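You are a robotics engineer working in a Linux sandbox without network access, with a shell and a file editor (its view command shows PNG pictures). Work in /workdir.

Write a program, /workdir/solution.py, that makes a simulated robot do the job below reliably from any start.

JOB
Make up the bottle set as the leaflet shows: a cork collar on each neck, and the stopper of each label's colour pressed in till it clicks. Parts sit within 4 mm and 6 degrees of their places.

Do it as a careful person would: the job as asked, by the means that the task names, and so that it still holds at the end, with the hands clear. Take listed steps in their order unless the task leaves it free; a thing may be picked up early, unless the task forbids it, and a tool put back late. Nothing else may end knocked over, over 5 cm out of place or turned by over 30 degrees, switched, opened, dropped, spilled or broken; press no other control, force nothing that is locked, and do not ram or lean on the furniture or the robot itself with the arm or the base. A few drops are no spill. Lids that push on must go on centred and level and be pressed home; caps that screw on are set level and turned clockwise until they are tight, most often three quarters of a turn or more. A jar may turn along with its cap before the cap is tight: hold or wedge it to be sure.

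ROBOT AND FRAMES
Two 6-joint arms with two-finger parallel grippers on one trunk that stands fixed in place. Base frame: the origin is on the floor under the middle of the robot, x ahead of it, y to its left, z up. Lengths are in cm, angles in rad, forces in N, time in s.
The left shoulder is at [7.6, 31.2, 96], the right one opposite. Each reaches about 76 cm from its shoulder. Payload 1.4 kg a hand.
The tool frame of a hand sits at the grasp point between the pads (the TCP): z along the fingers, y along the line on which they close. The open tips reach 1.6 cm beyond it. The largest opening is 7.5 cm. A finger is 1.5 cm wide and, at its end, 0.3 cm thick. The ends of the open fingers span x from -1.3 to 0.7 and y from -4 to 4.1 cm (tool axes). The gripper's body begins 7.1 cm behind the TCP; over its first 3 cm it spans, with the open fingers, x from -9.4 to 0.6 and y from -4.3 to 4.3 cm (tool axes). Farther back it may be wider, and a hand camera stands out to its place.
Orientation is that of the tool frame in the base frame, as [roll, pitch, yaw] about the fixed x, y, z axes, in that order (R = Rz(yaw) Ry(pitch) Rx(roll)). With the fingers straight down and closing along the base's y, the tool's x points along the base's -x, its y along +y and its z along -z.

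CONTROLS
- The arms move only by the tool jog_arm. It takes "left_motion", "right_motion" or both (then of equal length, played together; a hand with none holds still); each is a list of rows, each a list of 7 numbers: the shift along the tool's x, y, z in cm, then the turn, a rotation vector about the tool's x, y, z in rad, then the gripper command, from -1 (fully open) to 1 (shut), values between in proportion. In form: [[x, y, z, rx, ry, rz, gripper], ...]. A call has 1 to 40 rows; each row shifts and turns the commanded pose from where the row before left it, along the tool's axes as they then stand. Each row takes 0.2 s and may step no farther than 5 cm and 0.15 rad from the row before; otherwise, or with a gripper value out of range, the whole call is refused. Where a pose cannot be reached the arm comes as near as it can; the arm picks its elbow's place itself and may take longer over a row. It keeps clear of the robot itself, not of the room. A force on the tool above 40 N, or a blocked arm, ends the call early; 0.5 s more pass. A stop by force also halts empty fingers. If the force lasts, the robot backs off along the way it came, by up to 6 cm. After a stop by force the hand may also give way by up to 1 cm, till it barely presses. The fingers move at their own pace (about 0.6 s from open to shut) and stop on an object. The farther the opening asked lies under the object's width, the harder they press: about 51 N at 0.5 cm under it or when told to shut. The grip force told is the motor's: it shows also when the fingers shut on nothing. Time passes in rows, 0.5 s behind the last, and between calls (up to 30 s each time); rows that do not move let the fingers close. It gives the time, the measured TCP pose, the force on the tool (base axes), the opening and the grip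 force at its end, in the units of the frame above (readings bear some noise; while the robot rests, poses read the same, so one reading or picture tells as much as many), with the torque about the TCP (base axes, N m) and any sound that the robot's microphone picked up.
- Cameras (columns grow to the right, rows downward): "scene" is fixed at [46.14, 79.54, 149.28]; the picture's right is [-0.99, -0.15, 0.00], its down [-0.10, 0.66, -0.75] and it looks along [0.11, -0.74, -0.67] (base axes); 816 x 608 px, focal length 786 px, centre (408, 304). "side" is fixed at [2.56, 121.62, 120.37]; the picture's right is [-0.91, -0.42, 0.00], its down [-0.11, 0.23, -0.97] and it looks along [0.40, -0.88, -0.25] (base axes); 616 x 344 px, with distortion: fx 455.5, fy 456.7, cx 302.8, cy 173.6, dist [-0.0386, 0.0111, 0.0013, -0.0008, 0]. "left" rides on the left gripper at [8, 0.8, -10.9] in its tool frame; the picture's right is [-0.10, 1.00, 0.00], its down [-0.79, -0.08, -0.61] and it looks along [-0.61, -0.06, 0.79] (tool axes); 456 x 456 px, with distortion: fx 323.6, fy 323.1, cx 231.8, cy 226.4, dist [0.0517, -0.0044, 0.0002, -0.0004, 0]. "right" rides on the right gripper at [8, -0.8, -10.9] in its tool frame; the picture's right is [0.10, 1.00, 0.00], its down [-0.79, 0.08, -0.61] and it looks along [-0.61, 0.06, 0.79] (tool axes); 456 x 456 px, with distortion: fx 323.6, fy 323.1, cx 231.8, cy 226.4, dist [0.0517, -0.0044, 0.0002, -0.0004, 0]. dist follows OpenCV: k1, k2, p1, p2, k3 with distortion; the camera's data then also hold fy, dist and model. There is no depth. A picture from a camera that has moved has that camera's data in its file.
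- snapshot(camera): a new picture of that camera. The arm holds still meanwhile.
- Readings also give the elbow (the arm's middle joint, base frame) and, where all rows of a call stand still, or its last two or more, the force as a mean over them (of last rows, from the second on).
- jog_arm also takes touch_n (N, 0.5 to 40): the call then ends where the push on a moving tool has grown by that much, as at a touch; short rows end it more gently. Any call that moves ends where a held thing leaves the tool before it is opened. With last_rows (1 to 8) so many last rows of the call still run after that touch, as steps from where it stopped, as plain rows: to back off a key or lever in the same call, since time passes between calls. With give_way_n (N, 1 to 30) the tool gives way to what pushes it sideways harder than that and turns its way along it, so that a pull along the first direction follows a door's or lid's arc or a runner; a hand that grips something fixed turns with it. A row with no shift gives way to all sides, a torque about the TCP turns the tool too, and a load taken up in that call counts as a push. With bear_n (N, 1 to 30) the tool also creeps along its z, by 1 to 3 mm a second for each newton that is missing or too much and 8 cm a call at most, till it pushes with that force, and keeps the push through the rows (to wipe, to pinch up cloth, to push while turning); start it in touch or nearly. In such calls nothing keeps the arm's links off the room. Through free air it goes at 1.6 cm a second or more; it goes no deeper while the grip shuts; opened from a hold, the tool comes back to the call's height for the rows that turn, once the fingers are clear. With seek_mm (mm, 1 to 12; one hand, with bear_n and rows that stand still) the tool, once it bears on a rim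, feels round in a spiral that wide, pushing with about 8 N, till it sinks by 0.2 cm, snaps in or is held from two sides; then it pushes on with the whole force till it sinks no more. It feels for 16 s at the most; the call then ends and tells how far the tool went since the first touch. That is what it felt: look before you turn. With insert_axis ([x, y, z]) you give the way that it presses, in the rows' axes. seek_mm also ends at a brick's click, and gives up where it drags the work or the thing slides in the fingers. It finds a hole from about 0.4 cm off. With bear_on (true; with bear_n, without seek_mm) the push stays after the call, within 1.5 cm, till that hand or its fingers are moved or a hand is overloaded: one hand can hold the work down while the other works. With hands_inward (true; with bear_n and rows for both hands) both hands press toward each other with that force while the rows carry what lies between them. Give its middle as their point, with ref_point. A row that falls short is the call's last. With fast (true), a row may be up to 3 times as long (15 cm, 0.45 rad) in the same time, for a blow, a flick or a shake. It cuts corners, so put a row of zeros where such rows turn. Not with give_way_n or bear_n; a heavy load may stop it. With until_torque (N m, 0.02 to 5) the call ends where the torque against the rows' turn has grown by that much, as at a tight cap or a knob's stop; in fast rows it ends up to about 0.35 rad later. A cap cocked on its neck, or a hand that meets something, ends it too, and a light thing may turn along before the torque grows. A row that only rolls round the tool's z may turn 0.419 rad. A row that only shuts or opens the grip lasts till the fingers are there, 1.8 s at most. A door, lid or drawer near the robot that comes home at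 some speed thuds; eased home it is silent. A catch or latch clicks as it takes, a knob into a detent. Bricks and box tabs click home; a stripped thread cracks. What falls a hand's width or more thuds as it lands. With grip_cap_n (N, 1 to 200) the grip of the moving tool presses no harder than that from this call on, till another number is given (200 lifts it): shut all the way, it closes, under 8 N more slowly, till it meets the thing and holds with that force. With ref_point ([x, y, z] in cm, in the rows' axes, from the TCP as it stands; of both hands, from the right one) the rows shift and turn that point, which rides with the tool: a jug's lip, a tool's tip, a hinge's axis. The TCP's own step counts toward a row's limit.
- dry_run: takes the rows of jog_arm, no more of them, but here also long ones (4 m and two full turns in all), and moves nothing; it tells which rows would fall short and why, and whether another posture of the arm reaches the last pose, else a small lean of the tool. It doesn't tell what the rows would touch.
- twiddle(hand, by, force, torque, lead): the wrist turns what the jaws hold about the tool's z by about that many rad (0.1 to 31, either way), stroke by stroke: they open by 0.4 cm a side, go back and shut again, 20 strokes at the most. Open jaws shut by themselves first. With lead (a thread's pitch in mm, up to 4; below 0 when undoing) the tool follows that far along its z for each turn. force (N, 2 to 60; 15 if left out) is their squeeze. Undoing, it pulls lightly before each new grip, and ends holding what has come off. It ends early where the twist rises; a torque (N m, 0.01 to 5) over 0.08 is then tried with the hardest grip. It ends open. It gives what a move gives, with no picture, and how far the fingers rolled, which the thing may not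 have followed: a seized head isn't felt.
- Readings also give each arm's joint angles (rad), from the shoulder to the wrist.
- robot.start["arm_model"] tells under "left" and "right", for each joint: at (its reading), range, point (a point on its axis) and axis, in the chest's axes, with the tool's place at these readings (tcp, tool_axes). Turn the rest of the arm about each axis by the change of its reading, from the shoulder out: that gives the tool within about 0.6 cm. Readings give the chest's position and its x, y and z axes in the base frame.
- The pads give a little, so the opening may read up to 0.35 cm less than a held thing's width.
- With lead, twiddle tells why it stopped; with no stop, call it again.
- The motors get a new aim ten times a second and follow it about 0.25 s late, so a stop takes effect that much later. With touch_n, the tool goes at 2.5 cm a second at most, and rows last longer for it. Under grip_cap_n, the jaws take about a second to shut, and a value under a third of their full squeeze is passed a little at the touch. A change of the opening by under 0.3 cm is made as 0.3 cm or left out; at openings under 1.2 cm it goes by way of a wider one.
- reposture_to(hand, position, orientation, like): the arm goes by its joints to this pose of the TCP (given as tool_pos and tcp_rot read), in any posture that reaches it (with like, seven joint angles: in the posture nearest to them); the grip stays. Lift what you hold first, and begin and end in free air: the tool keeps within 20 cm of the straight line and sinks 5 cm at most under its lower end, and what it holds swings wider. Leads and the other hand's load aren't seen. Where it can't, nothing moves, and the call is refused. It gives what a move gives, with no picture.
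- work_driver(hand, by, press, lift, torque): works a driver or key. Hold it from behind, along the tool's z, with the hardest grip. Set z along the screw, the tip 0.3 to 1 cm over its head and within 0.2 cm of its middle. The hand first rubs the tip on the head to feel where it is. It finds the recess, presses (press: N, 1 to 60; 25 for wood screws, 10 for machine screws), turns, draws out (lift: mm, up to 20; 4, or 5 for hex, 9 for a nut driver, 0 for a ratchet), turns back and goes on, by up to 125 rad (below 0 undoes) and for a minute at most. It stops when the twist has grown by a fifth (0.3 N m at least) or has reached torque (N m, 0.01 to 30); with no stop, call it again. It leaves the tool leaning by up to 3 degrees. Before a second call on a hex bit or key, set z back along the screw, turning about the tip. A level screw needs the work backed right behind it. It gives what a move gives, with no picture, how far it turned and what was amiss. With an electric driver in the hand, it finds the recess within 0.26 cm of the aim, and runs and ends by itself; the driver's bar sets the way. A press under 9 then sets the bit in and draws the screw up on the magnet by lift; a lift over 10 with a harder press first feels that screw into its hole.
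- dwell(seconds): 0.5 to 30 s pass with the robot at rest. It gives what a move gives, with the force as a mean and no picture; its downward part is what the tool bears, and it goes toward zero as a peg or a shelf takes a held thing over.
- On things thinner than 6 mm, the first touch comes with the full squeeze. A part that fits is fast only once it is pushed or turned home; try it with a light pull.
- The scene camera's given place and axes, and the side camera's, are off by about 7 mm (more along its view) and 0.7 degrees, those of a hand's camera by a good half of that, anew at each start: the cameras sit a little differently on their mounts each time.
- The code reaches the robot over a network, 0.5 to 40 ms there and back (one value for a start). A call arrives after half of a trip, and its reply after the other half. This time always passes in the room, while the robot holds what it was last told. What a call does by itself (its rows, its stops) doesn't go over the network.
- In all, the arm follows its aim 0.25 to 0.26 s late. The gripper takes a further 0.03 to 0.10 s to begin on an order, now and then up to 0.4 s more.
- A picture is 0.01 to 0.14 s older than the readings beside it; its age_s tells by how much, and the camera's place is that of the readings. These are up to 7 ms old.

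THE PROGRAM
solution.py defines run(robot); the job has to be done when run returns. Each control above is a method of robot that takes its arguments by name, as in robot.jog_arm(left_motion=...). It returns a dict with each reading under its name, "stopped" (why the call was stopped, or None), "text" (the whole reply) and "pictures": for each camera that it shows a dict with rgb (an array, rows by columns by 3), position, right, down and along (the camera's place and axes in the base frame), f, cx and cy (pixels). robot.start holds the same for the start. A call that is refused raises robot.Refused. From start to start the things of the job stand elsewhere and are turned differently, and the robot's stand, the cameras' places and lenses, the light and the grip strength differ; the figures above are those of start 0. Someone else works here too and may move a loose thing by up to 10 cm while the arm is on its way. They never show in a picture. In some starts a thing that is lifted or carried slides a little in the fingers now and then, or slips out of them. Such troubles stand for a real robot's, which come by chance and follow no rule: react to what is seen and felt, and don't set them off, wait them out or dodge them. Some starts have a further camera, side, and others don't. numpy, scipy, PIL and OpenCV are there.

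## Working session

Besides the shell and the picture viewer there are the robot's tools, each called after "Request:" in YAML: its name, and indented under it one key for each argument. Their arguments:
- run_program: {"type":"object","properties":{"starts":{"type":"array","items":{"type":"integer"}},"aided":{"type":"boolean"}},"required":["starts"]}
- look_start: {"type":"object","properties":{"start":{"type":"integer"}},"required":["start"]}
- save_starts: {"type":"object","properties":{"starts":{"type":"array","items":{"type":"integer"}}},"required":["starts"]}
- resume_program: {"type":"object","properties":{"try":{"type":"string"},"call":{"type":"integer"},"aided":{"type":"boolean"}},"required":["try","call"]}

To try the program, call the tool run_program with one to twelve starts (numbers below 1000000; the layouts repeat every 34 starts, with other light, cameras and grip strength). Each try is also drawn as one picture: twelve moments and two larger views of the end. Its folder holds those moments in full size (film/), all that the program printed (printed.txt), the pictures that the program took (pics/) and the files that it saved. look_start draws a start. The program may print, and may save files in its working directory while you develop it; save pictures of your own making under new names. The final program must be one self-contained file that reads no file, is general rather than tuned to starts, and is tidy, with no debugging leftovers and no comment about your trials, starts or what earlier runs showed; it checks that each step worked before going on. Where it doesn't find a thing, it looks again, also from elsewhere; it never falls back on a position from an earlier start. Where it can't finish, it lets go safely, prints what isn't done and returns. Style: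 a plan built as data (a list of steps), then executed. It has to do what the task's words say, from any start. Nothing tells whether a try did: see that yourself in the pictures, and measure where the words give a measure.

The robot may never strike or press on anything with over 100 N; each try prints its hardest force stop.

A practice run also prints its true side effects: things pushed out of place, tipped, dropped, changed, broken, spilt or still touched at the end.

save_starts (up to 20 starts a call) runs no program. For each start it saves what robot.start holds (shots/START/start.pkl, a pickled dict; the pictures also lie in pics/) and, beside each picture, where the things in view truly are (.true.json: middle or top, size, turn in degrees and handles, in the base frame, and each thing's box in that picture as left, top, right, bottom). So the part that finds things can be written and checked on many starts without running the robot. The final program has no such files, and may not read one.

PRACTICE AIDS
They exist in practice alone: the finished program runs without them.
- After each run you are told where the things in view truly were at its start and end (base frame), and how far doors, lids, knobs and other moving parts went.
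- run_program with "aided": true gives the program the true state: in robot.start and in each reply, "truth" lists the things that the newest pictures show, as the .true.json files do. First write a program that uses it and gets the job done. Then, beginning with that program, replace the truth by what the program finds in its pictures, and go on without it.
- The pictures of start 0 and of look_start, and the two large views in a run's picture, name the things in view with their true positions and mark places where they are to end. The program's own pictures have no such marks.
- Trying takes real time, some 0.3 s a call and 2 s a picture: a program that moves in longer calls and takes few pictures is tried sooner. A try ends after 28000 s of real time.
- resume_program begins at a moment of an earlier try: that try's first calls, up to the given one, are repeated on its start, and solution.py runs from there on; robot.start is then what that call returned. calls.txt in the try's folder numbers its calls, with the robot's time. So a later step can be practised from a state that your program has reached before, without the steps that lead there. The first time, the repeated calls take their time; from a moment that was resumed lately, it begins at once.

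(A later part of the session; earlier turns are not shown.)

```bash
cd /workdir; cat > tmp/lg.sh <<'E'
#!/bin/bash
# lg.sh run_start t0 t1
awk -v a=$2 -v b=$3 '$1>=a && $1<=b' /workdir/runs/$1/log.txt | grep -v -E "${4:-zzzz}" | sed 's/  */ /g; s/\[ /[/g; s/ \]/]/g' | cut -c1-${W:-190}
E
chmod +x tmp/lg.sh; grep PRINT runs/015_start2/log.txt | head -8; tmp/lg.sh 015_start2 44 150 "ease off"
```

```text
  96.0 PRINT stand the green bottle in its hole: the green bottle does not find its way in
 156.2 PRINT stand the green bottle in its hole: the green bottle does not find its way in
 217.4 PRINT stand the green bottle in its hole: the green bottle does not find its way in
 278.0 PRINT stand the green bottle in its hole: the green bottle does not find its way in
 351.7 PRINT stand the green bottle in its hole: the green bottle does not find its way in
 481.5 PRINT stand the brown bottle in its hole: the brown bottle does not find its way in
 553.0 PRINT stand the brown bottle in its hole: the brown bottle does not find its way in
 617.7 PRINT stand the brown bottle in its hole: the brown bottle does not find its way in
 44.0 glide err [0.04 0. 0.22] 0.3deg F [-6.3 -1.2 1.1]
 45.4 set_opening off F [-8.8 -1. 1.3] c-q [-4 20 -14 -17 -3 -6] arg 0 w 4.06
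 47.9 glide err [-0.22 0.24 -0.42] 0.9deg F [-0.1 1.4 -4.7]
 47.9 look 8 left greenB:0.93 
 47.9 hold [0.21 -0.01 1.02] pitch 35.3 w 4.06
 47.9 VISIT stand the green bottle in its hole left held pitch 35 cost 0.0 open 6.4 at [53.19 -3.87 74.8] q [0.61 1.03 1.04 0.52 1.58 0.05] cpu 16
 51.0 look 9 left greenB:0.87 holder:0.89 C0:0.83 C1:0.87 
 51.0 hold [0.21 -0.02 1.04] pitch 35.5 w 4.06
 53.6 glide err [-0.45 -0.13 -0.] 0.8deg F [-4. 2.4 1.] off [0.07 0.51 2.99]
 53.6 look 10 left greenB:0.89 C0:0.85 C1:0.80 
 53.6 hold [0.21 -0.02 1.03] pitch 35.3 w 4.06
 58.5 line_up off [-0.29 -0.26 3.32] F [-1.2 1.2 -2.3] c-q [5 -6 -10 -9 1 -1] w 4.06
 58.5 miss [0.03 0.02]
 60.5 sink off [0.07 0.12 1.71] F [-4.2 3.1 0.3] c-q [2 22 -7 -11 0 -3] w 4.06
 62.9 glide err [-0.16 0.06 -0.93] 0.9deg F [5.6 -3.9 0.4] off [0.18 0.2 2.06]
 62.9 look 11 left greenB:0.84 C0:0.85 C1:0.82 
 62.9 hold [0.23 -0.02 1.05] pitch 36.3 w 4.06
 64.7 line_up off [0.09 0.05 2.12] F [-0.3 1. -1.3] c-q [6 -9 -10 7 -1 1] w 4.06
 64.7 miss [-0.08 0.08]
 66.7 sink off [0.12 0.16 1.8] F [-8.2 5.6 -0.8] c-q [2 16 -4 -11 -1 -2] w 4.06
 69.2 glide err [-0.2 0.08 -1.02] 1.2deg F [6.2 -4.1 -1.1] off [0.23 0.25 1.97]
 69.2 look 12 left greenB:0.87 C0:0.80 C1:0.78 
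 69.2 hold [0.22 -0.02 1.03] pitch 35.6 w 4.06
 71.0 line_up off [-0.04 0.01 2.11] F [0.5 1.2 -1.2] c-q [6 -15 -4 2 -1 -1] w 4.06
 71.0 miss [-0.12 0.04]
 72.9 sink off [-0.07 0.1 2.06] F [-4.6 3.9 -0.1] c-q [3 17 -8 -10 1 -1] w 4.06
 75.4 glide err [-0.04 -0.01 -0.45] 0.4deg F [5.7 -4.1 0.5] off [0.03 0.07 2.54]
 75.4 look 13 left greenB:0.90 C0:0.83 C1:0.80 
 75.4 hold [0.21 -0.02 1.02] pitch 35.3 w 4.06
 78.8 line_up off [0.02 -0.14 2.58] F [-4. 3.7 -2.3] c-q [6 -14 -4 -12 1 0] w 4.06
 78.8 miss [0.01 -0.]
 80.7 sink off [0.15 0.01 2.] F [-6.6 4.1 -0.8] c-q [3 17 -11 -6 -2 -3] w 4.06
 83.3 glide err [-0.15 0.15 -0.93] 0.7deg F [6.6 -4. -0.6] off [0.24 0.16 2.06]
 83.3 look 14 left greenB:0.90 C0:0.82 C1:0.83 
 83.3 hold [0.22 -0.02 1.02] pitch 35.5 w 4.06
 85.1 line_up off [0.06 0.1 2.11] F [2.3 -0.2 -2.5] c-q [7 -16 -7 10 0 -1] w 4.06
 85.1 miss [0.04 0.07]
 87.0 sink off [0.05 0.16 2.11] F [-2. 2.2 0.7] c-q [3 12 -4 -12 -1 -3] w 4.06
 89.5 glide err [-0.15 0.04 -0.79] 0.7deg F [6.9 -4.2 -0.2] off [0.14 0.19 2.2]
 89.5 look 15 left greenB:0.89 C0:0.80 C1:0.82 
 89.5 hold [0.22 -0.02 1.02] pitch 35.4 w 4.06
 92.9 line_up off [-0.27 -0.24 2.45] F [0.9 1.4 -2.3] c-q [6 -19 -2 2 1 -1] w 4.06
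 92.9 miss [-0.04 -0.06]
 94.8 sink off [-0.29 -0.22 2.44] F [-5.6 4.5 0.7] c-q [3 16 -7 -9 1 -1] w 4.06
 96.0 PRINT stand the green bottle in its hole: the green bottle does not find its way in
 97.1 set_opening off [-0.33 -0.19 2.42] F [-2.3 2.4 -2.8] c-q [1 -10 1 -8 -1 -3] arg 0 w 4.06
 99.5 glide err [0.14 0.08 -0.35] 0.4deg F [7.6 -3.8 0.2]
 100.6 set_opening off F [-0.6 -0.1 0.] c-q [-5 4 5 7 -10 4] arg 7.5 w 7.49
 100.6 VISIT stand the green bottle in its hole left held pitch 35 cost 0.1 open 6.4 at [53.2 -3.86 74.8] q [0.56 1.06 0.99 0.58 1.36 -0.27] cpu 18
 102.4 look 16 left greenB:0.86 holder:0.93 redS:0.80 C1:0.85 
 102.4 hold [0.23 -0.02 1.02] pitch 35.6 w 4.06
 105.1 glide err [0.37 0.18 1.52] 1.4deg F [0.1 0.6 1.9] off [-0.05 -0.52 4.53]
 105.1 look 17 left greenB:0.85 C1:0.79 
 105.1 hold [0.23 -0.01 1.03] pitch 35.8 w 4.06
 110.0 line_up off [-0.57 -0.36 4.67] F [-1.1 0.2 -2.4] c-q [5 -21 -2 -5 -1 -1] w 4.06
 110.0 miss [-0.1 -0.03]
 111.9 sink off [-0.06 0.02 2.74] F [-4.5 2.8 0.1] c-q [3 22 -9 -10 -4 -1] w 4.06
 114.2 glide err [-0.08 0.03 -0.41] 0.6deg F [4.3 -2.9 -0.4] off [0.12 0.1 2.59]
 114.2 look 18 left greenB:0.86 C1:0.77 
 114.2 hold [0.22 -0.01 1.04] pitch 35.8 w 4.06
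 119.1 line_up off [-0.16 -0.08 2.7] F [2.2 -1.6 -1.9] c-q [6 -18 -7 -8 -2 -1] w 4.06
 119.1 miss [-0.03 -0.03]
 121.0 sink off [-0.17 -0.04 2.69] F [-1.7 2.4 0.5] c-q [3 20 -5 -11 -3 -1] w 4.06
 123.3 glide err [-0.24 0.1 -0.81] 0.9deg F [8.7 -4.3 -0.4] off [0.24 0.26 2.19]
 123.3 look 19 left greenB:0.84 C1:0.75 
 123.3 hold [0.22 -0.01 1.05] pitch 35.8 w 4.06
 126.8 line_up off [-0.17 -0.1 2.38] F [5. -2.8 -1.3] c-q [5 -19 -6 2 -2 -2] w 4.06
 126.8 miss [-0.05 0.]
 128.8 sink off [-0.11 -0.15 2.41] F [-6.5 3.4 -1.] c-q [4 14 -3 -12 -3 -2] w 4.06
 131.3 glide err [-0.12 -0.02 -0.49] 0.6deg F [7.1 -4.6 0.1] off [0.07 0.16 2.51]
 131.3 look 20 left greenB:0.87 C1:0.80 
 131.3 hold [0.22 -0.01 1.05] pitch 35.8 w 4.06
 134.6 line_up off [0.04 -0.23 2.63] F [2.2 -0.9 -1.8] c-q [9 -19 -6 6 -3 -1] w 4.06
 134.6 miss [0.08 0.05]
 136.5 sink off [0.13 -0.2 2.62] F [-5.7 3.2 -0.2] c-q [5 20 -7 -11 -4 -2] w 4.06
 138.9 glide err [-0.12 0.22 -0.79] 0.9deg F [8.4 -5.5 -0.5] off [0.3 0.14 2.21]
 138.9 look 21 left greenB:0.83 C1:0.81 
 138.9 hold [0.22 -0.01 1.06] pitch 36.2 w 4.06
 145.3 line_up off [-0.11 0.2 2.39] F [0.5 -0.1 -1.8] c-q [7 -18 -6 5 -3 -1] w 4.06
 145.3 miss [-0.08 -0.07]
 147.3 sink off [-0.09 0.21 2.41] F [-7.6 4.7 0.6] c-q [4 14 -2 -13 -3 -1] w 4.06
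 149.8 glide err [-0.34 0.1 -0.78] 1.2deg F [10.3 -5.6 1.3] off [0.27 0.4 2.22]
 149.8 look 22 left greenB:0.86 holder:0.88 C1:0.79 
 149.8 hold [0.21 -0.01 1.05] pitch 35.8 w 4.06
```

```bash
cd /workdir && ls && wc -l src/*
```

```text
__pycache__
build.sh
exp
pics
runs
shots
solution.py
src
start0
tmp
  141 src/1_geometry.py
  171 src/2_shapes.py
  131 src/3_belief.py
  243 src/4_tracking.py
  143 src/5_finding.py
  205 src/6_arm.py
  221 src/7_planning.py
  123 src/8_scene.py
  386 src/9_job.py
 1764 total
```

```bash
cd /workdir && cat src/1_geometry.py src/2_shapes.py
```

```text
"""Makes up the bottle set: bottles into the stand, a collar on each neck, the stoppers pressed home.

One Gaussian belief holds the errors of both arms and all cameras together with the poses of the
things. Every picture refines it by fitting the outlines of the things to the edges that it shows.
Lengths are in cm, angles in rad, and poses are 4 x 4 matrices.
"""
import copy
import itertools
from dataclasses import dataclass, field

import cv2
import numpy as np
from scipy.linalg import block_diag
from scipy.spatial import ConvexHull
from scipy.spatial.transform import Rotation

# ------------------------------------------------------------------ geometry

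X, Y, Z = np.eye(3)
TABLE_HEIGHT = 74.0
SIDES = {"left": 1, "right": -1}
JOINT_LOW = np.array([-2.583, -1.536, 0.035, -1.536, 0.035, -2.059])
JOINT_HIGH = np.array([3.019, 2.059, 3.054, 1.536, 3.107, 2.059])
FINGERS_DOWN = np.diag([-1.0, 1.0, -1.0])
HALF_TURN = np.diag([-1.0, -1.0, 1.0, 1.0])
FULL_OPENING = 7.5


class Setback(Exception):
    """A step did not work out; the message says how."""


class Obstruction(Setback):
    """An arm could not go the way that was chosen for it."""


def turn(vector):
    return cv2.Rodrigues(np.asarray(vector, float))[0]


def turn_vector(rotation):
    return Rotation.from_matrix(rotation).as_rotvec()


def pose(position=(0, 0, 0), rotation=np.eye(3)):
    matrix = np.eye(4)
    matrix[:3, :3], matrix[:3, 3] = rotation, position
    return matrix


def inverse(matrix):
    return pose(-matrix[:3, 3] @ matrix[:3, :3], matrix[:3, :3].T)


def carry(matrix, points):
    return np.asarray(points) @ matrix[:3, :3].T + matrix[:3, 3]


def shifted(matrix, shift):
    return pose(matrix[:3, 3] + shift, matrix[:3, :3])


def length(vectors):
    return np.linalg.norm(vectors, axis=-1)


def unit(vectors):
    return vectors / (length(vectors)[..., None] + 1e-12)


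def skew(v):
    return np.array([[0, -v[2], v[1]], [v[2], 0, -v[0]], [-v[1], v[0], 0]])


def twists(point, axes):
    """Motions about the origin for shifts along three axes, then turns about them through a point."""
    return np.block([[axes, skew(point) @ axes], [np.zeros((3, 3)), axes]])


def twists_at(point, motions):
    """Restates motions about the origin as the shift of a point and the turn about it."""
    return np.vstack([motions[:3] - skew(point) @ motions[3:], motions[3:]])


def tool_rotation(heading, pitch):
    """Fingers down, then raised by the pitch toward the heading."""
    return turn(Z * heading) @ turn(-Y * pitch) @ FINGERS_DOWN


def arm_root(side):
    return np.array([6.0, 30.0 * side, 92.0])


def forward(side, joints):
    """The tool's pose, and a point and the direction of each joint's axis."""
    axes = (-side * Z, Y, Y, Y, side * Z, -side * X)
    links = ((2, 0, 4), (0, 0, 26.4), (24.5, 0, 6), (7.4, 0, 0), (3.5, 0, 0), (13.13, 0, -4.4))
    angles = joints - np.array([0, 0, 1, 0, 1, 0]) * np.pi / 2
    position, rotation, points, directions = arm_root(side), np.eye(3), [], []
    for axis, link, angle in zip(axes, links, angles):
        points.append(position)
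        directions.append(rotation @ axis)
        rotation = rotation @ turn(axis * angle)
        position = position + rotation @ link
    return pose(position, rotation @ turn(Y * np.pi / 2)), np.array(points), np.array(directions)


def backward(side, tool):
    """The joint angles for a tool pose, or None where the arm is too short."""
    wrist = carry(tool, (-4.4, 0, -16.63)) - arm_root(side) - 4 * Z
    swing = np.arctan2(wrist[1], wrist[0])
    local = turn(-Z * swing) @ tool[:3, :3]
    pitch, yaw = np.arctan2(-local[2, 2], local[0, 2]), np.arcsin(np.clip(local[1, 2], -1, 1))
    out, up = np.hypot(*wrist[:2]) - 2 - 7.4 * np.cos(pitch), wrist[2] + 7.4 * np.sin(pitch)
    upper, fore = 26.4, np.hypot(24.5, 6)
    cosine = (out ** 2 + up ** 2 - upper ** 2 - fore ** 2) / (2 * upper * fore)
    if abs(cosine) > 1:
        return None
    bend = np.arccos(cosine)
    shoulder = np.arctan2(out, up) - np.arctan2(fore * np.sin(bend), upper + fore * cosine)
    elbow = bend + np.arctan2(6, 24.5)
    rest = (turn(Y * pitch) @ turn(Z * yaw)).T @ local[:, 1]
    return np.array([-side * swing, shoulder, elbow, pitch - shoulder - elbow + np.pi / 2,
                     np.pi / 2 + side * yaw, -side * np.arctan2(rest[2], rest[1])])


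def joint_margin(joints):
    return min((joints - JOINT_LOW).min(), (JOINT_HIGH - joints).min())


def gravity_torques(tool, points, directions):
    """Rough torques (N m) of the links' weights about the joints."""
    masses = ((points[1:3].mean(0), 1.4), (points[2:4].mean(0), 1.0), (points[4], 0.45),
              (points[5], 0.4), (carry(tool, (-4, 0, -9)), 0.7))
    torques = np.zeros(6)
    for last, (centre, mass) in enumerate(masses, 2):
        lever = centre - points[:last]
        torques[:last] += 0.0981 * mass * (lever[:, 0] * directions[:last, 1] - lever[:, 1] * directions[:last, 0])
    return torques


# ------------------------------------------------------------------ shapes

@dataclass
class Tube:
    """A cylinder about the z axis, with or without a bore."""
    radius: float
    low: float
    high: float
    bore: float = 0.0

    def depth(self, origins, rays, grow):
        """The share of each ray that runs inside."""
        def wall(radius):
            square = (rays[:, :2] ** 2).sum(1) + 1e-12
            middle = -(origins[:, :2] * rays[:, :2]).sum(1) / square
            half = np.sqrt(np.maximum(middle ** 2 - ((origins[:, :2] ** 2).sum(1) - radius ** 2) / square, 0))
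            return middle - half, middle + half

        low, high = (self.low - grow - origins[:, 2]) / rays[:, 2], (self.high + grow - origins[:, 2]) / rays[:, 2]
        enter, leave = wall(self.radius + grow)
        enter = np.maximum(np.maximum(enter, np.minimum(low, high)), 0)
        leave = np.minimum(np.minimum(leave, np.maximum(low, high)), 1)
        if not self.bore:
            return leave - enter
        bore_enter, bore_leave = wall(self.bore - grow)
        return leave - enter - np.maximum(np.minimum(leave, bore_leave) - np.maximum(enter, bore_enter), 0)

    def distance(self, points):
        out = np.hypot(points[..., 0], points[..., 1]) - self.radius
        up = np.maximum(self.low - points[..., 2], points[..., 2] - self.high)
        return np.hypot(np.maximum(out, 0), np.maximum(up, 0)) + np.minimum(np.maximum(out, up), 0)


class Hull:
    """The convex body around some corners."""

    def __init__(self, corners):
        self.planes = np.unique(ConvexHull(np.array(list(corners), float)).equations.round(6), axis=0)

    def depth(self, origins, rays, grow):
        """The share of each ray that runs inside."""
        slope = rays @ self.planes[:, :3].T + 1e-12
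        hits = (grow - self.planes[:, 3] - origins @ self.planes[:, :3].T) / slope
        return np.where(slope > 0, hits, 1).min(1).clip(max=1) - np.where(slope < 0, hits, 0).max(1).clip(0)

    def distance(self, points):
        return (points @ self.planes[:, :3].T + self.planes[:, 3]).max(-1)


def ring(radius, height, centre=0.0, count=36):
    """Points on a level circle, and the steps from each to the next."""
    angles = np.arange(count) * 2 * np.pi / count
    spokes = radius * np.c_[np.cos(angles), np.sin(angles), np.zeros(count)]
    return spokes + (centre, 0, height), np.cross(Z, spokes) * 2 * np.pi / count


def line(start, end, spacing=0.7):
    """Points on a straight line, and the steps from each to the next."""
    span = np.subtract(end, start)
    count = max(1, round(length(span) / spacing))
    return start + np.outer(np.arange(count) + 0.5, span / count), np.tile(span / count, (count, 1))


def front(radius, *heights):
    """Points on the side of a round part that faces along x."""
    return np.array([(radius * np.cos(angle), radius * np.sin(angle), z) for angle in (-0.8, 0, 0.8) for z in heights])


@dataclass(eq=False)
class Shape:
    """What a thing fills, the edges that it shows, its patches of one colour, and the tilts that it can rest at.

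    Walls are the flanks of its round parts.
    """
    name: str
    solids: list
    edges: list = field(default_factory=list)
    walls: list = field(default_factory=list)
    patches: list = field(default_factory=list)
    tilts: tuple = (0.0,)
    radius: float = 0.0
    height: float = 0.0

    def outline(self, eye):
        pieces = list(self.edges)
        for (radius, low, high), sign in itertools.product(self.walls, (1, -1)):
            angle = np.arctan2(eye[1], eye[0]) + sign * np.arccos(radius / max(radius, np.hypot(*eye[:2])))
            flank = radius * np.array([np.cos(angle), np.sin(angle), 0])
            pieces.append(line(flank + Z * low, flank + Z * high, 0.3))
        return tuple(np.vstack(part) for part in zip(*pieces))

    def hides(self, points, eye, grow=0.0):
        rays = eye - points + 1e-9
        return np.max([solid.depth(points, rays, grow) for solid in self.solids], 0) * length(rays) > 0.15

    def distance(self, points):
        return np.min([solid.distance(points) for solid in self.solids], 0)

    def resting(self, tilt, heading, place=(0.0, 0.0)):
        """The pose on the table, tilted toward a heading, with the middle over a place."""
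        rotation = turn(Z * heading) @ turn(Y * tilt)
        middle = rotation @ Z * self.height / 2
        lowest = min((points @ rotation[2]).min() for points, _ in self.edges) if tilt else 0.0
        return pose((place[0] - middle[0], place[1] - middle[1], TABLE_HEIGHT - lowest), rotation)


def board(name, size, holes, hole_radius):
    """A block with a row of holes along its x axis."""
    x, y, top = size[0] / 2, size[1] / 2, size[2]
    edges = [ring(hole_radius, top, centre) for centre in holes]
    for sign, z in itertools.product((1, -1), (0.05, top)):
        edges += [line((0.3 - x, sign * y, z), (x - 0.3, sign * y, z)), line((sign * x, 0.3 - y, z), (sign * x, y - 0.3, z))]
    between = np.r_[holes, holes[-1] - holes[0] + holes[1]] - (holes[1] - holes[0]) / 2
    patches = [np.array([(u, v, top) for u in between.clip(1 - x, x - 1) for v in (0.9 - y, 0, y - 0.9)]),
               np.array([(u, v, top) for u in holes for v in (-0.3 * hole_radius, 0.3 * hole_radius)]),
               np.array([(u, v, 0) for u in holes for v in (-y - 3, y + 3)] + [(-x - 3, 0, 0), (x + 3, 0, 0)])]
    return Shape(name, [Hull(itertools.product((-x, x), (-y, y), (0, top)))], edges, [], patches,
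                 radius=np.hypot(x, y), height=top)


def leaflet():
    """The leaning board, known by its outline and its dark drawings of the stand; the origin is mid front foot."""
    def face(*spots):
        return np.array([(across, 0.495 * up - 0.03, 0.869 * up) for across, up in spots])

    frames = ((-21, 21, 0.1, 30.5), (7.55, 19.85, 5.35, 8.3))
    edges = [line(a, b, 1.0) for left, right, low, high in frames
             for a, b in itertools.pairwise(face((left, low), (right, low), (right, high), (left, high), (left, low)))]
    drawings = face((10.6, 6), (10.6, 7.6), (13.6, 6), (13.6, 7.6), (16.6, 6), (16.6, 7.6), (-4.5, 6.3), (3, 5.2), (5, 5))
    paper = face((-3, 2.5), (3, 2.5), (10, 3.5), (17, 3.5), (10, 10.3), (17, 10.3), (-3, 12.7), (3, 12.7), (-15, 1.5))
    body = Hull((x, y, z) for x in (-21, 21) for y, z in ((0, 0), (19.3, 0), (15.1, 26.5)))
    return Shape("leaflet", [body], edges, [], [drawings, paper], radius=29.0, height=26.5)


def gripper(opening):
    """The hand in the tool's frame; its edges are those that its own camera sees of the fingers."""
    half = opening / 2
    solids, edges = [Hull(itertools.product((-9.4, 0.7), (-8, 8), (-10, -6.2)))], []
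    for sign in (1, -1):
        def finger(*corners):
            return [(x, sign * (half + y), z) for x, y, z in corners]

        tip = finger((0.7, 0, 1.3), (0.7, 0.25, 1.3), (-0.5, 0, 1.6), (-0.5, 0.25, 1.6))
        waist = finger((0.7, 0, -1.3), (0.7, 0.66, -1.3), (-2.7, 0, -1.3), (-2.7, 0.5, -1.3))
        root = finger((0.7, 0, -7.1), (0.7, 3.1, -7.1), (-7, 0, -7.1), (-7, 2, -7.1))
        solids += [Hull(tip + waist), Hull(waist + root)]
        inner = finger((-0.984, 0, 1), (-1.846, 0, 0), (-3.663, 0, -3), (-4.453, 0, -4))
        outer = finger((0.7, 0.253, 1), (0.7, 0.66, -1.3), (0.7, 2.211, -5))
        edges += [line(a, b, 0.25) for edge in (inner, outer) for a, b in itertools.pairwise(edge)]
    return Shape("gripper", solids, edges)


HOLES = (-11.4, -3.8, 3.8, 11.4)
STAND = board("stand", (30.95, 7.57, 3.0), HOLES, 2.19)
HOLDER = board("holder", (24.4, 4.78, 2.4), (-9.3, -3.1, 3.1, 9.3), 1.05)
LEAFLET = leaflet()
TRUNK = Shape("trunk", [Hull(itertools.product((-5, 18), (-44, 44), (80, 87.5))), Tube(4.0, 86, 160)], radius=50.0)
BOTTLE = Shape("bottle", [Tube(2.05, 0, 7.75), Tube(1.2, 7.75, 11.15)],
               [ring(2.09, 0.29), ring(2.12, 3.0), ring(2.1, 6.56), ring(1.265, 11.18)],
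               [(2.09, 0.5, 2.8), (2.115, 3.2, 6.4), (2.065, 6.8, 7.4), (1.25, 8.4, 11.0)],
               [front(2.12, 3.6, 4.8, 6.0), front(1.25, 8.6, 9.5, 10.4)], (0.0, np.pi / 2), radius=2.1, height=11.2)
COLLAR = Shape("collar", [Tube(2.02, 0.1, 1.22, bore=1.4)],
               [ring(2.05, 0.12), ring(2.04, 1.24), ring(1.37, 1.24), ring(1.4, 0.07)], [(2.05, 0.2, 1.1)],
               [np.vstack([ring(1.7, 1.3, count=8)[0], front(2.05, 0.7)])], (0.0, np.pi / 2), radius=2.05, height=1.3)
STOPPER = Shape("stopper", [Tube(0.9, 0.1, 2.0), Tube(1.47, 2.0, 3.35)],
                [ring(0.925, 0.17, count=24), ring(1.5, 1.88), ring(1.45, 3.4)],
                [(0.94, 0.3, 1.75), (1.555, 2.15, 3.15)],
                [np.vstack([ring(0.9, 3.4, count=4)[0], front(1.56, 2.4, 3.0)]), front(0.94, 0.4, 0.8)],
                (0.0, 1.24, np.pi), radius=1.56, height=3.4)
```

```bash
cd /workdir && cat src/6_arm.py
```

```text
# ------------------------------------------------------------------ arms

class Arm:
    """One arm with its hand and camera. Goals are true poses; friction and the load's weight are fed forward."""
    FRICTION = np.array([0.006, 0.015, 0.015, 0.018, 0.011, 0.009])
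    STIFFNESS = np.array([80.0, 80.0, 80.0, 35.0, 12.0, 12.0])
    LENS_AXES = np.array([[-0.0975, -0.787, -0.609], [0.995, -0.077, -0.060], [0.0, -0.612, 0.791]])
    BOTTLE_WEIGHT = 1.2

    def __init__(self, robot, belief, name):
        self.robot, self.name, self.side = robot, name, SIDES[name]
        self.linkage = Linkage(belief, self.side)
        mirror = np.array([[self.side, 1, 1], [1, self.side, self.side], [1, 1, 1]])
        mount = pose((8.0, 0.78 * self.side, -10.9), Rotation.from_matrix(self.LENS_AXES * mirror).as_matrix())
        self.camera = Frame(belief, self.linkage, mount, (0.27, 0.25, 0.36, 0.005, 0.005, 0.005))
        self.hand, self.links = Thing(belief, gripper(FULL_OPENING)), Thing(belief, Shape("arm", []))
        self.hand.parent = self.linkage
        self.reply, self.opening, self.load = robot.start, FULL_OPENING, None
        self.command = self.read_joints()
        self.lead = np.outer((-1, 0, 1), self.FRICTION)
        self.direction, self.way_out = np.zeros(6, int), []
        self.synced = self.parked = self.heard_click = False
        self.take(robot.start)

    def read_joints(self):
        rotation = Rotation.from_euler("xyz", self.reply[f"{self.name}_tcp_rot"]).as_matrix()
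        joints = backward(self.side, pose(self.reply[f"{self.name}_tool_pos"], rotation))
        return np.delete(self.reply[f"{self.name}_joint angles"], 2) if joints is None else joints

    def take(self, reply):
        self.reply, self.push = reply, reply[f"{self.name}_contact_force"][2]
        self.joints, self.width = self.read_joints(), reply[f"{self.name}_gripper_width"]
        self.heard_click |= any(line.startswith("heard") and ("snap" in line or "click" in line)
                                for line in reply["text"].splitlines())
        self.linkage.observe(self.joints, np.tanh((self.command - self.joints) / 0.004))
        self.hand.shape = gripper(self.width)
        self.links.shape = self.outline_links()

    def outline_links(self):
        """The room that the links, the wrist's motor and the camera's rod take up."""
        _, points, directions = forward(self.side, self.joints)
        points = carry(self.linkage.mounting(), points)
        palm, lens = carry(self.pose(), [(-4.4, 0, -13), (9, 0, -12)])
        bones = [(a, b, 4.2) for a, b in itertools.pairwise([*points[1:], palm])]
        bones += [(points[4], points[4] + 6.5 * self.side * directions[4], 3.5), (palm, lens, 1.6)]
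        cube = np.array(list(itertools.product((-1, 1), repeat=3)))
        return Shape("arm", [Hull([*(a + half * cube), *(b + half * cube)]) for a, b, half in bones])

    def pose(self):
        return self.linkage.pose()

    def holds(self, shape):
        return abs(self.width + 0.12 - 2 * shape.radius) < 0.3

    def rows(self, commands):
        tools = [forward(self.side, joints)[0] for joints in [self.command, *commands]]
        steps = [inverse(a) @ b for a, b in itertools.pairwise(tools)]
        grip = 1 - 2 * self.opening / FULL_OPENING
        return {f"{self.name}_motion": [[*step[:3, 3].tolist(), *turn_vector(step[:3, :3]).tolist(), grip] for step in steps]}

    def passes(self, route):
        """Whether the robot would let the arm through these joint readings."""
        try:
            return "fall short" not in self.robot.dry_run(**self.rows(route))["text"]
        except self.robot.Refused:
            return False

    def stride(self, start, end):
        """The share of a full row that a joint step takes."""
        step = inverse(forward(self.side, start)[0]) @ forward(self.side, end)[0]
        return max(length(step[:3, 3]) / 4.5, length(turn_vector(step[:3, :3])) / 0.13, np.abs(end - start).max() / 0.15)

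    def play(self, goals):
        """Runs through joint commands, a row each unless the step is too long for one."""
        commands = [self.command]
        for goal in np.clip(goals, JOINT_LOW + 0.005, JOINT_HIGH - 0.005):
            commands += list(np.linspace(commands[-1], goal, int(self.stride(commands[-1], goal)) + 2)[1:])
        for first in range(1, len(commands), 40):
            part = commands[first:first + 40]
            self.reply = self.robot.jog_arm(**self.rows(part))
            trouble = self.reply["stopped"] or ("it fell short" if "out of reach" in self.reply["text"] else None)
            self.command, self.synced = (self.read_joints(), False) if trouble else (part[-1], self.synced)
            self.take(self.reply)
            if self.load and not self.holds(self.load.shape):
                raise Setback(f"the {self.load.name} slipped from the {self.name} hand")
            if trouble:
                raise Obstruction(f"the {self.name} arm stopped: {trouble}")

    def sync(self):
        """Pins the robot's commanded pose down again after a call that left it unknown."""
        if self.synced:
            return
        tool = forward(self.side, self.joints)[0]
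        try:
            reply = self.robot.reposture_to(hand=self.name, position=tool[:3, 3].tolist(),
                                            orientation=Rotation.from_matrix(tool[:3, :3]).as_euler("xyz").tolist())
        except self.robot.Refused:
            return
        self.command, self.synced = self.joints, not reply["stopped"]
        self.take(reply)

    def strain(self, joints):
        """The joints' offsets that push the tool down with one newton."""
        tool, points, directions = forward(self.side, joints)
        return -0.01 * np.cross(directions, tool[:3, 3] - points)[:, 2] / self.STIFFNESS

    def sag(self, joints):
        return self.strain(joints) * self.BOTTLE_WEIGHT * bool(self.load and self.load.shape is BOTTLE)

    def at_ease(self):
        """The command at which no joint is urged either way."""
        return self.joints + self.lead[[0, 2]].mean(0) - self.sag(self.joints)

    def follow(self, route, pace=0.8, free=True):
        """Moves through joint readings, easing in and out; moves in free air teach the friction."""
        route = np.array([self.joints, *route])
        marks = np.cumsum([0] + [self.stride(a, b) + 1e-6 for a, b in itertools.pairwise(route)])
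        count = int(marks[-1] / pace) + 2
        speeds = np.minimum(np.minimum(np.arange(count), np.arange(count)[::-1]) * 0.35 + 0.35, 1)
        places = np.cumsum(speeds) / speeds.sum() * marks[-1]
        commands, anchor = [self.command], self.joints.copy()
        for stop in np.array([np.interp(places, marks, column) for column in route.T]).T:
            moving = np.abs(stop - anchor) > 0.0008
            self.direction[moving], anchor[moving] = np.sign(stop - anchor)[moving], stop[moving]
            commands.append(np.where(moving, stop + self.lead[self.direction + 1, range(6)] - self.sag(stop), commands[-1]))
        self.play(commands[1:] + commands[-1:])
        if free and self.synced:
            learned = np.flatnonzero((np.abs(route[-1] - route[0]) > 0.015) & (np.abs(route[-1] - self.joints) < 0.025))
            self.lead[self.direction[learned] + 1, learned] += 0.35 * (route[-1] - self.joints)[learned]

    def straight(self, start, end):
        """Joint readings along the straight way between two poses."""
        shift, twist = end[:3, 3] - start[:3, 3], turn_vector(end[:3, :3] @ start[:3, :3].T)
        shares = np.linspace(0, 1, int(max(length(shift) / 2, length(twist) / 0.1)) + 2)[1:]
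        route = [self.linkage.solve(pose(start[:3, 3] + k * shift, turn(k * twist) @ start[:3, :3]), self.direction)
                 for k in shares]
        if any(joints is None or joint_margin(joints) < -0.02 for joints in route):
            raise Obstruction(f"the {self.name} arm cannot reach there")
        return route

    def glide(self, *goals, pace=0.55, free=True):
        """Moves in straight lines through poses."""
        legs = [self.straight(a, b) for a, b in itertools.pairwise([self.pose(), *goals])]
        self.follow([joints for leg in legs for joints in leg], pace, free)

    def crossing(self, point, goal):
        """How far a point in the tool's frame misses a goal if the shoulder alone lowers it, and the slopes of that."""
        point = carry(self.pose(), point)
        slopes = twists_at(point, self.linkage.joint_motions())[:3]
        flatten = np.c_[np.eye(2), -slopes[:2, 1] / slopes[2, 1]]
        return flatten @ (point - goal), flatten @ slopes

    def line_up(self, point, goal, tolerance):
        """Trims the first joint and the wrist, each with a short run-up, till the point would come down on the goal."""
        trim = np.zeros(6)
        for _ in range(6):
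            miss, slopes = self.crossing(point, goal)
            steps = np.zeros(6)
            steps[[0, 3]] = np.linalg.solve(slopes[:, [0, 3]], -miss)
            chosen = np.abs(steps) * length(slopes.T) > tolerance
            if not chosen.any():
                return
            wanted, self.direction[chosen] = self.joints + steps.clip(-0.04, 0.04), 1
            resting = np.r_[self.command[0], self.at_ease()[1:]]
            run_up = np.where(chosen, wanted + self.lead[0] - self.sag(wanted) - 0.012, resting)
            arrival = np.where(chosen, wanted + self.lead[2] - self.sag(wanted) + trim, resting)
            self.play([run_up, run_up, (run_up + arrival) / 2, arrival, arrival])
            trim += 0.6 * chosen * (wanted - self.joints)

    def sink(self, point, height):
        """Lowers a point in the tool's frame to a height by the shoulder alone, while friction holds the other joints."""
        point, start, shoulder = carry(self.pose(), point), self.at_ease(), np.eye(6)[1]
        step = (height - point[2]) / twists_at(point, self.linkage.joint_motions())[2, 1]
        start[0], self.direction[1] = (start[0] + self.command[0]) / 2, 1
        start += shoulder * np.ptp(self.lead[:, 1]) / 2
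        self.play([start + shoulder * step * share for share in (0, 0.2, 0.4, 0.6, 0.8, 1, 1)])

    def press(self, start, force):
        """Pushes straight down with about a force, by leaning the command on from a start."""
        goal = start + force * self.strain(self.joints)
        self.play([*np.linspace(self.command, goal, 4)[1:], goal])

    def ease(self):
        """Takes all push off the hand."""
        for _ in range(3):
            goal = self.joints + self.lead[[0, 2]].mean(0)
            self.play([*np.linspace(self.command, goal, 4)[1:]])
            if abs(self.push) < 8:
                return

    def set_opening(self, opening):
        self.opening = min(opening, FULL_OPENING)
        self.play([self.command] * 3)

    def withdraw(self):
        """Leaves the work by the way that was planned for it."""
        while self.way_out and self.way_out[0][2, 3] < self.pose()[2, 3] + 0.2:
            self.way_out.pop(0)
        if self.way_out:
            first = self.way_out[0]
            straight_up = [shifted(self.pose(), Z * (first[2, 3] - self.pose()[2, 3]))] if len(self.way_out) > 1 else [first]
            self.glide(*straight_up, *self.way_out[1:])
        self.way_out = []
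```

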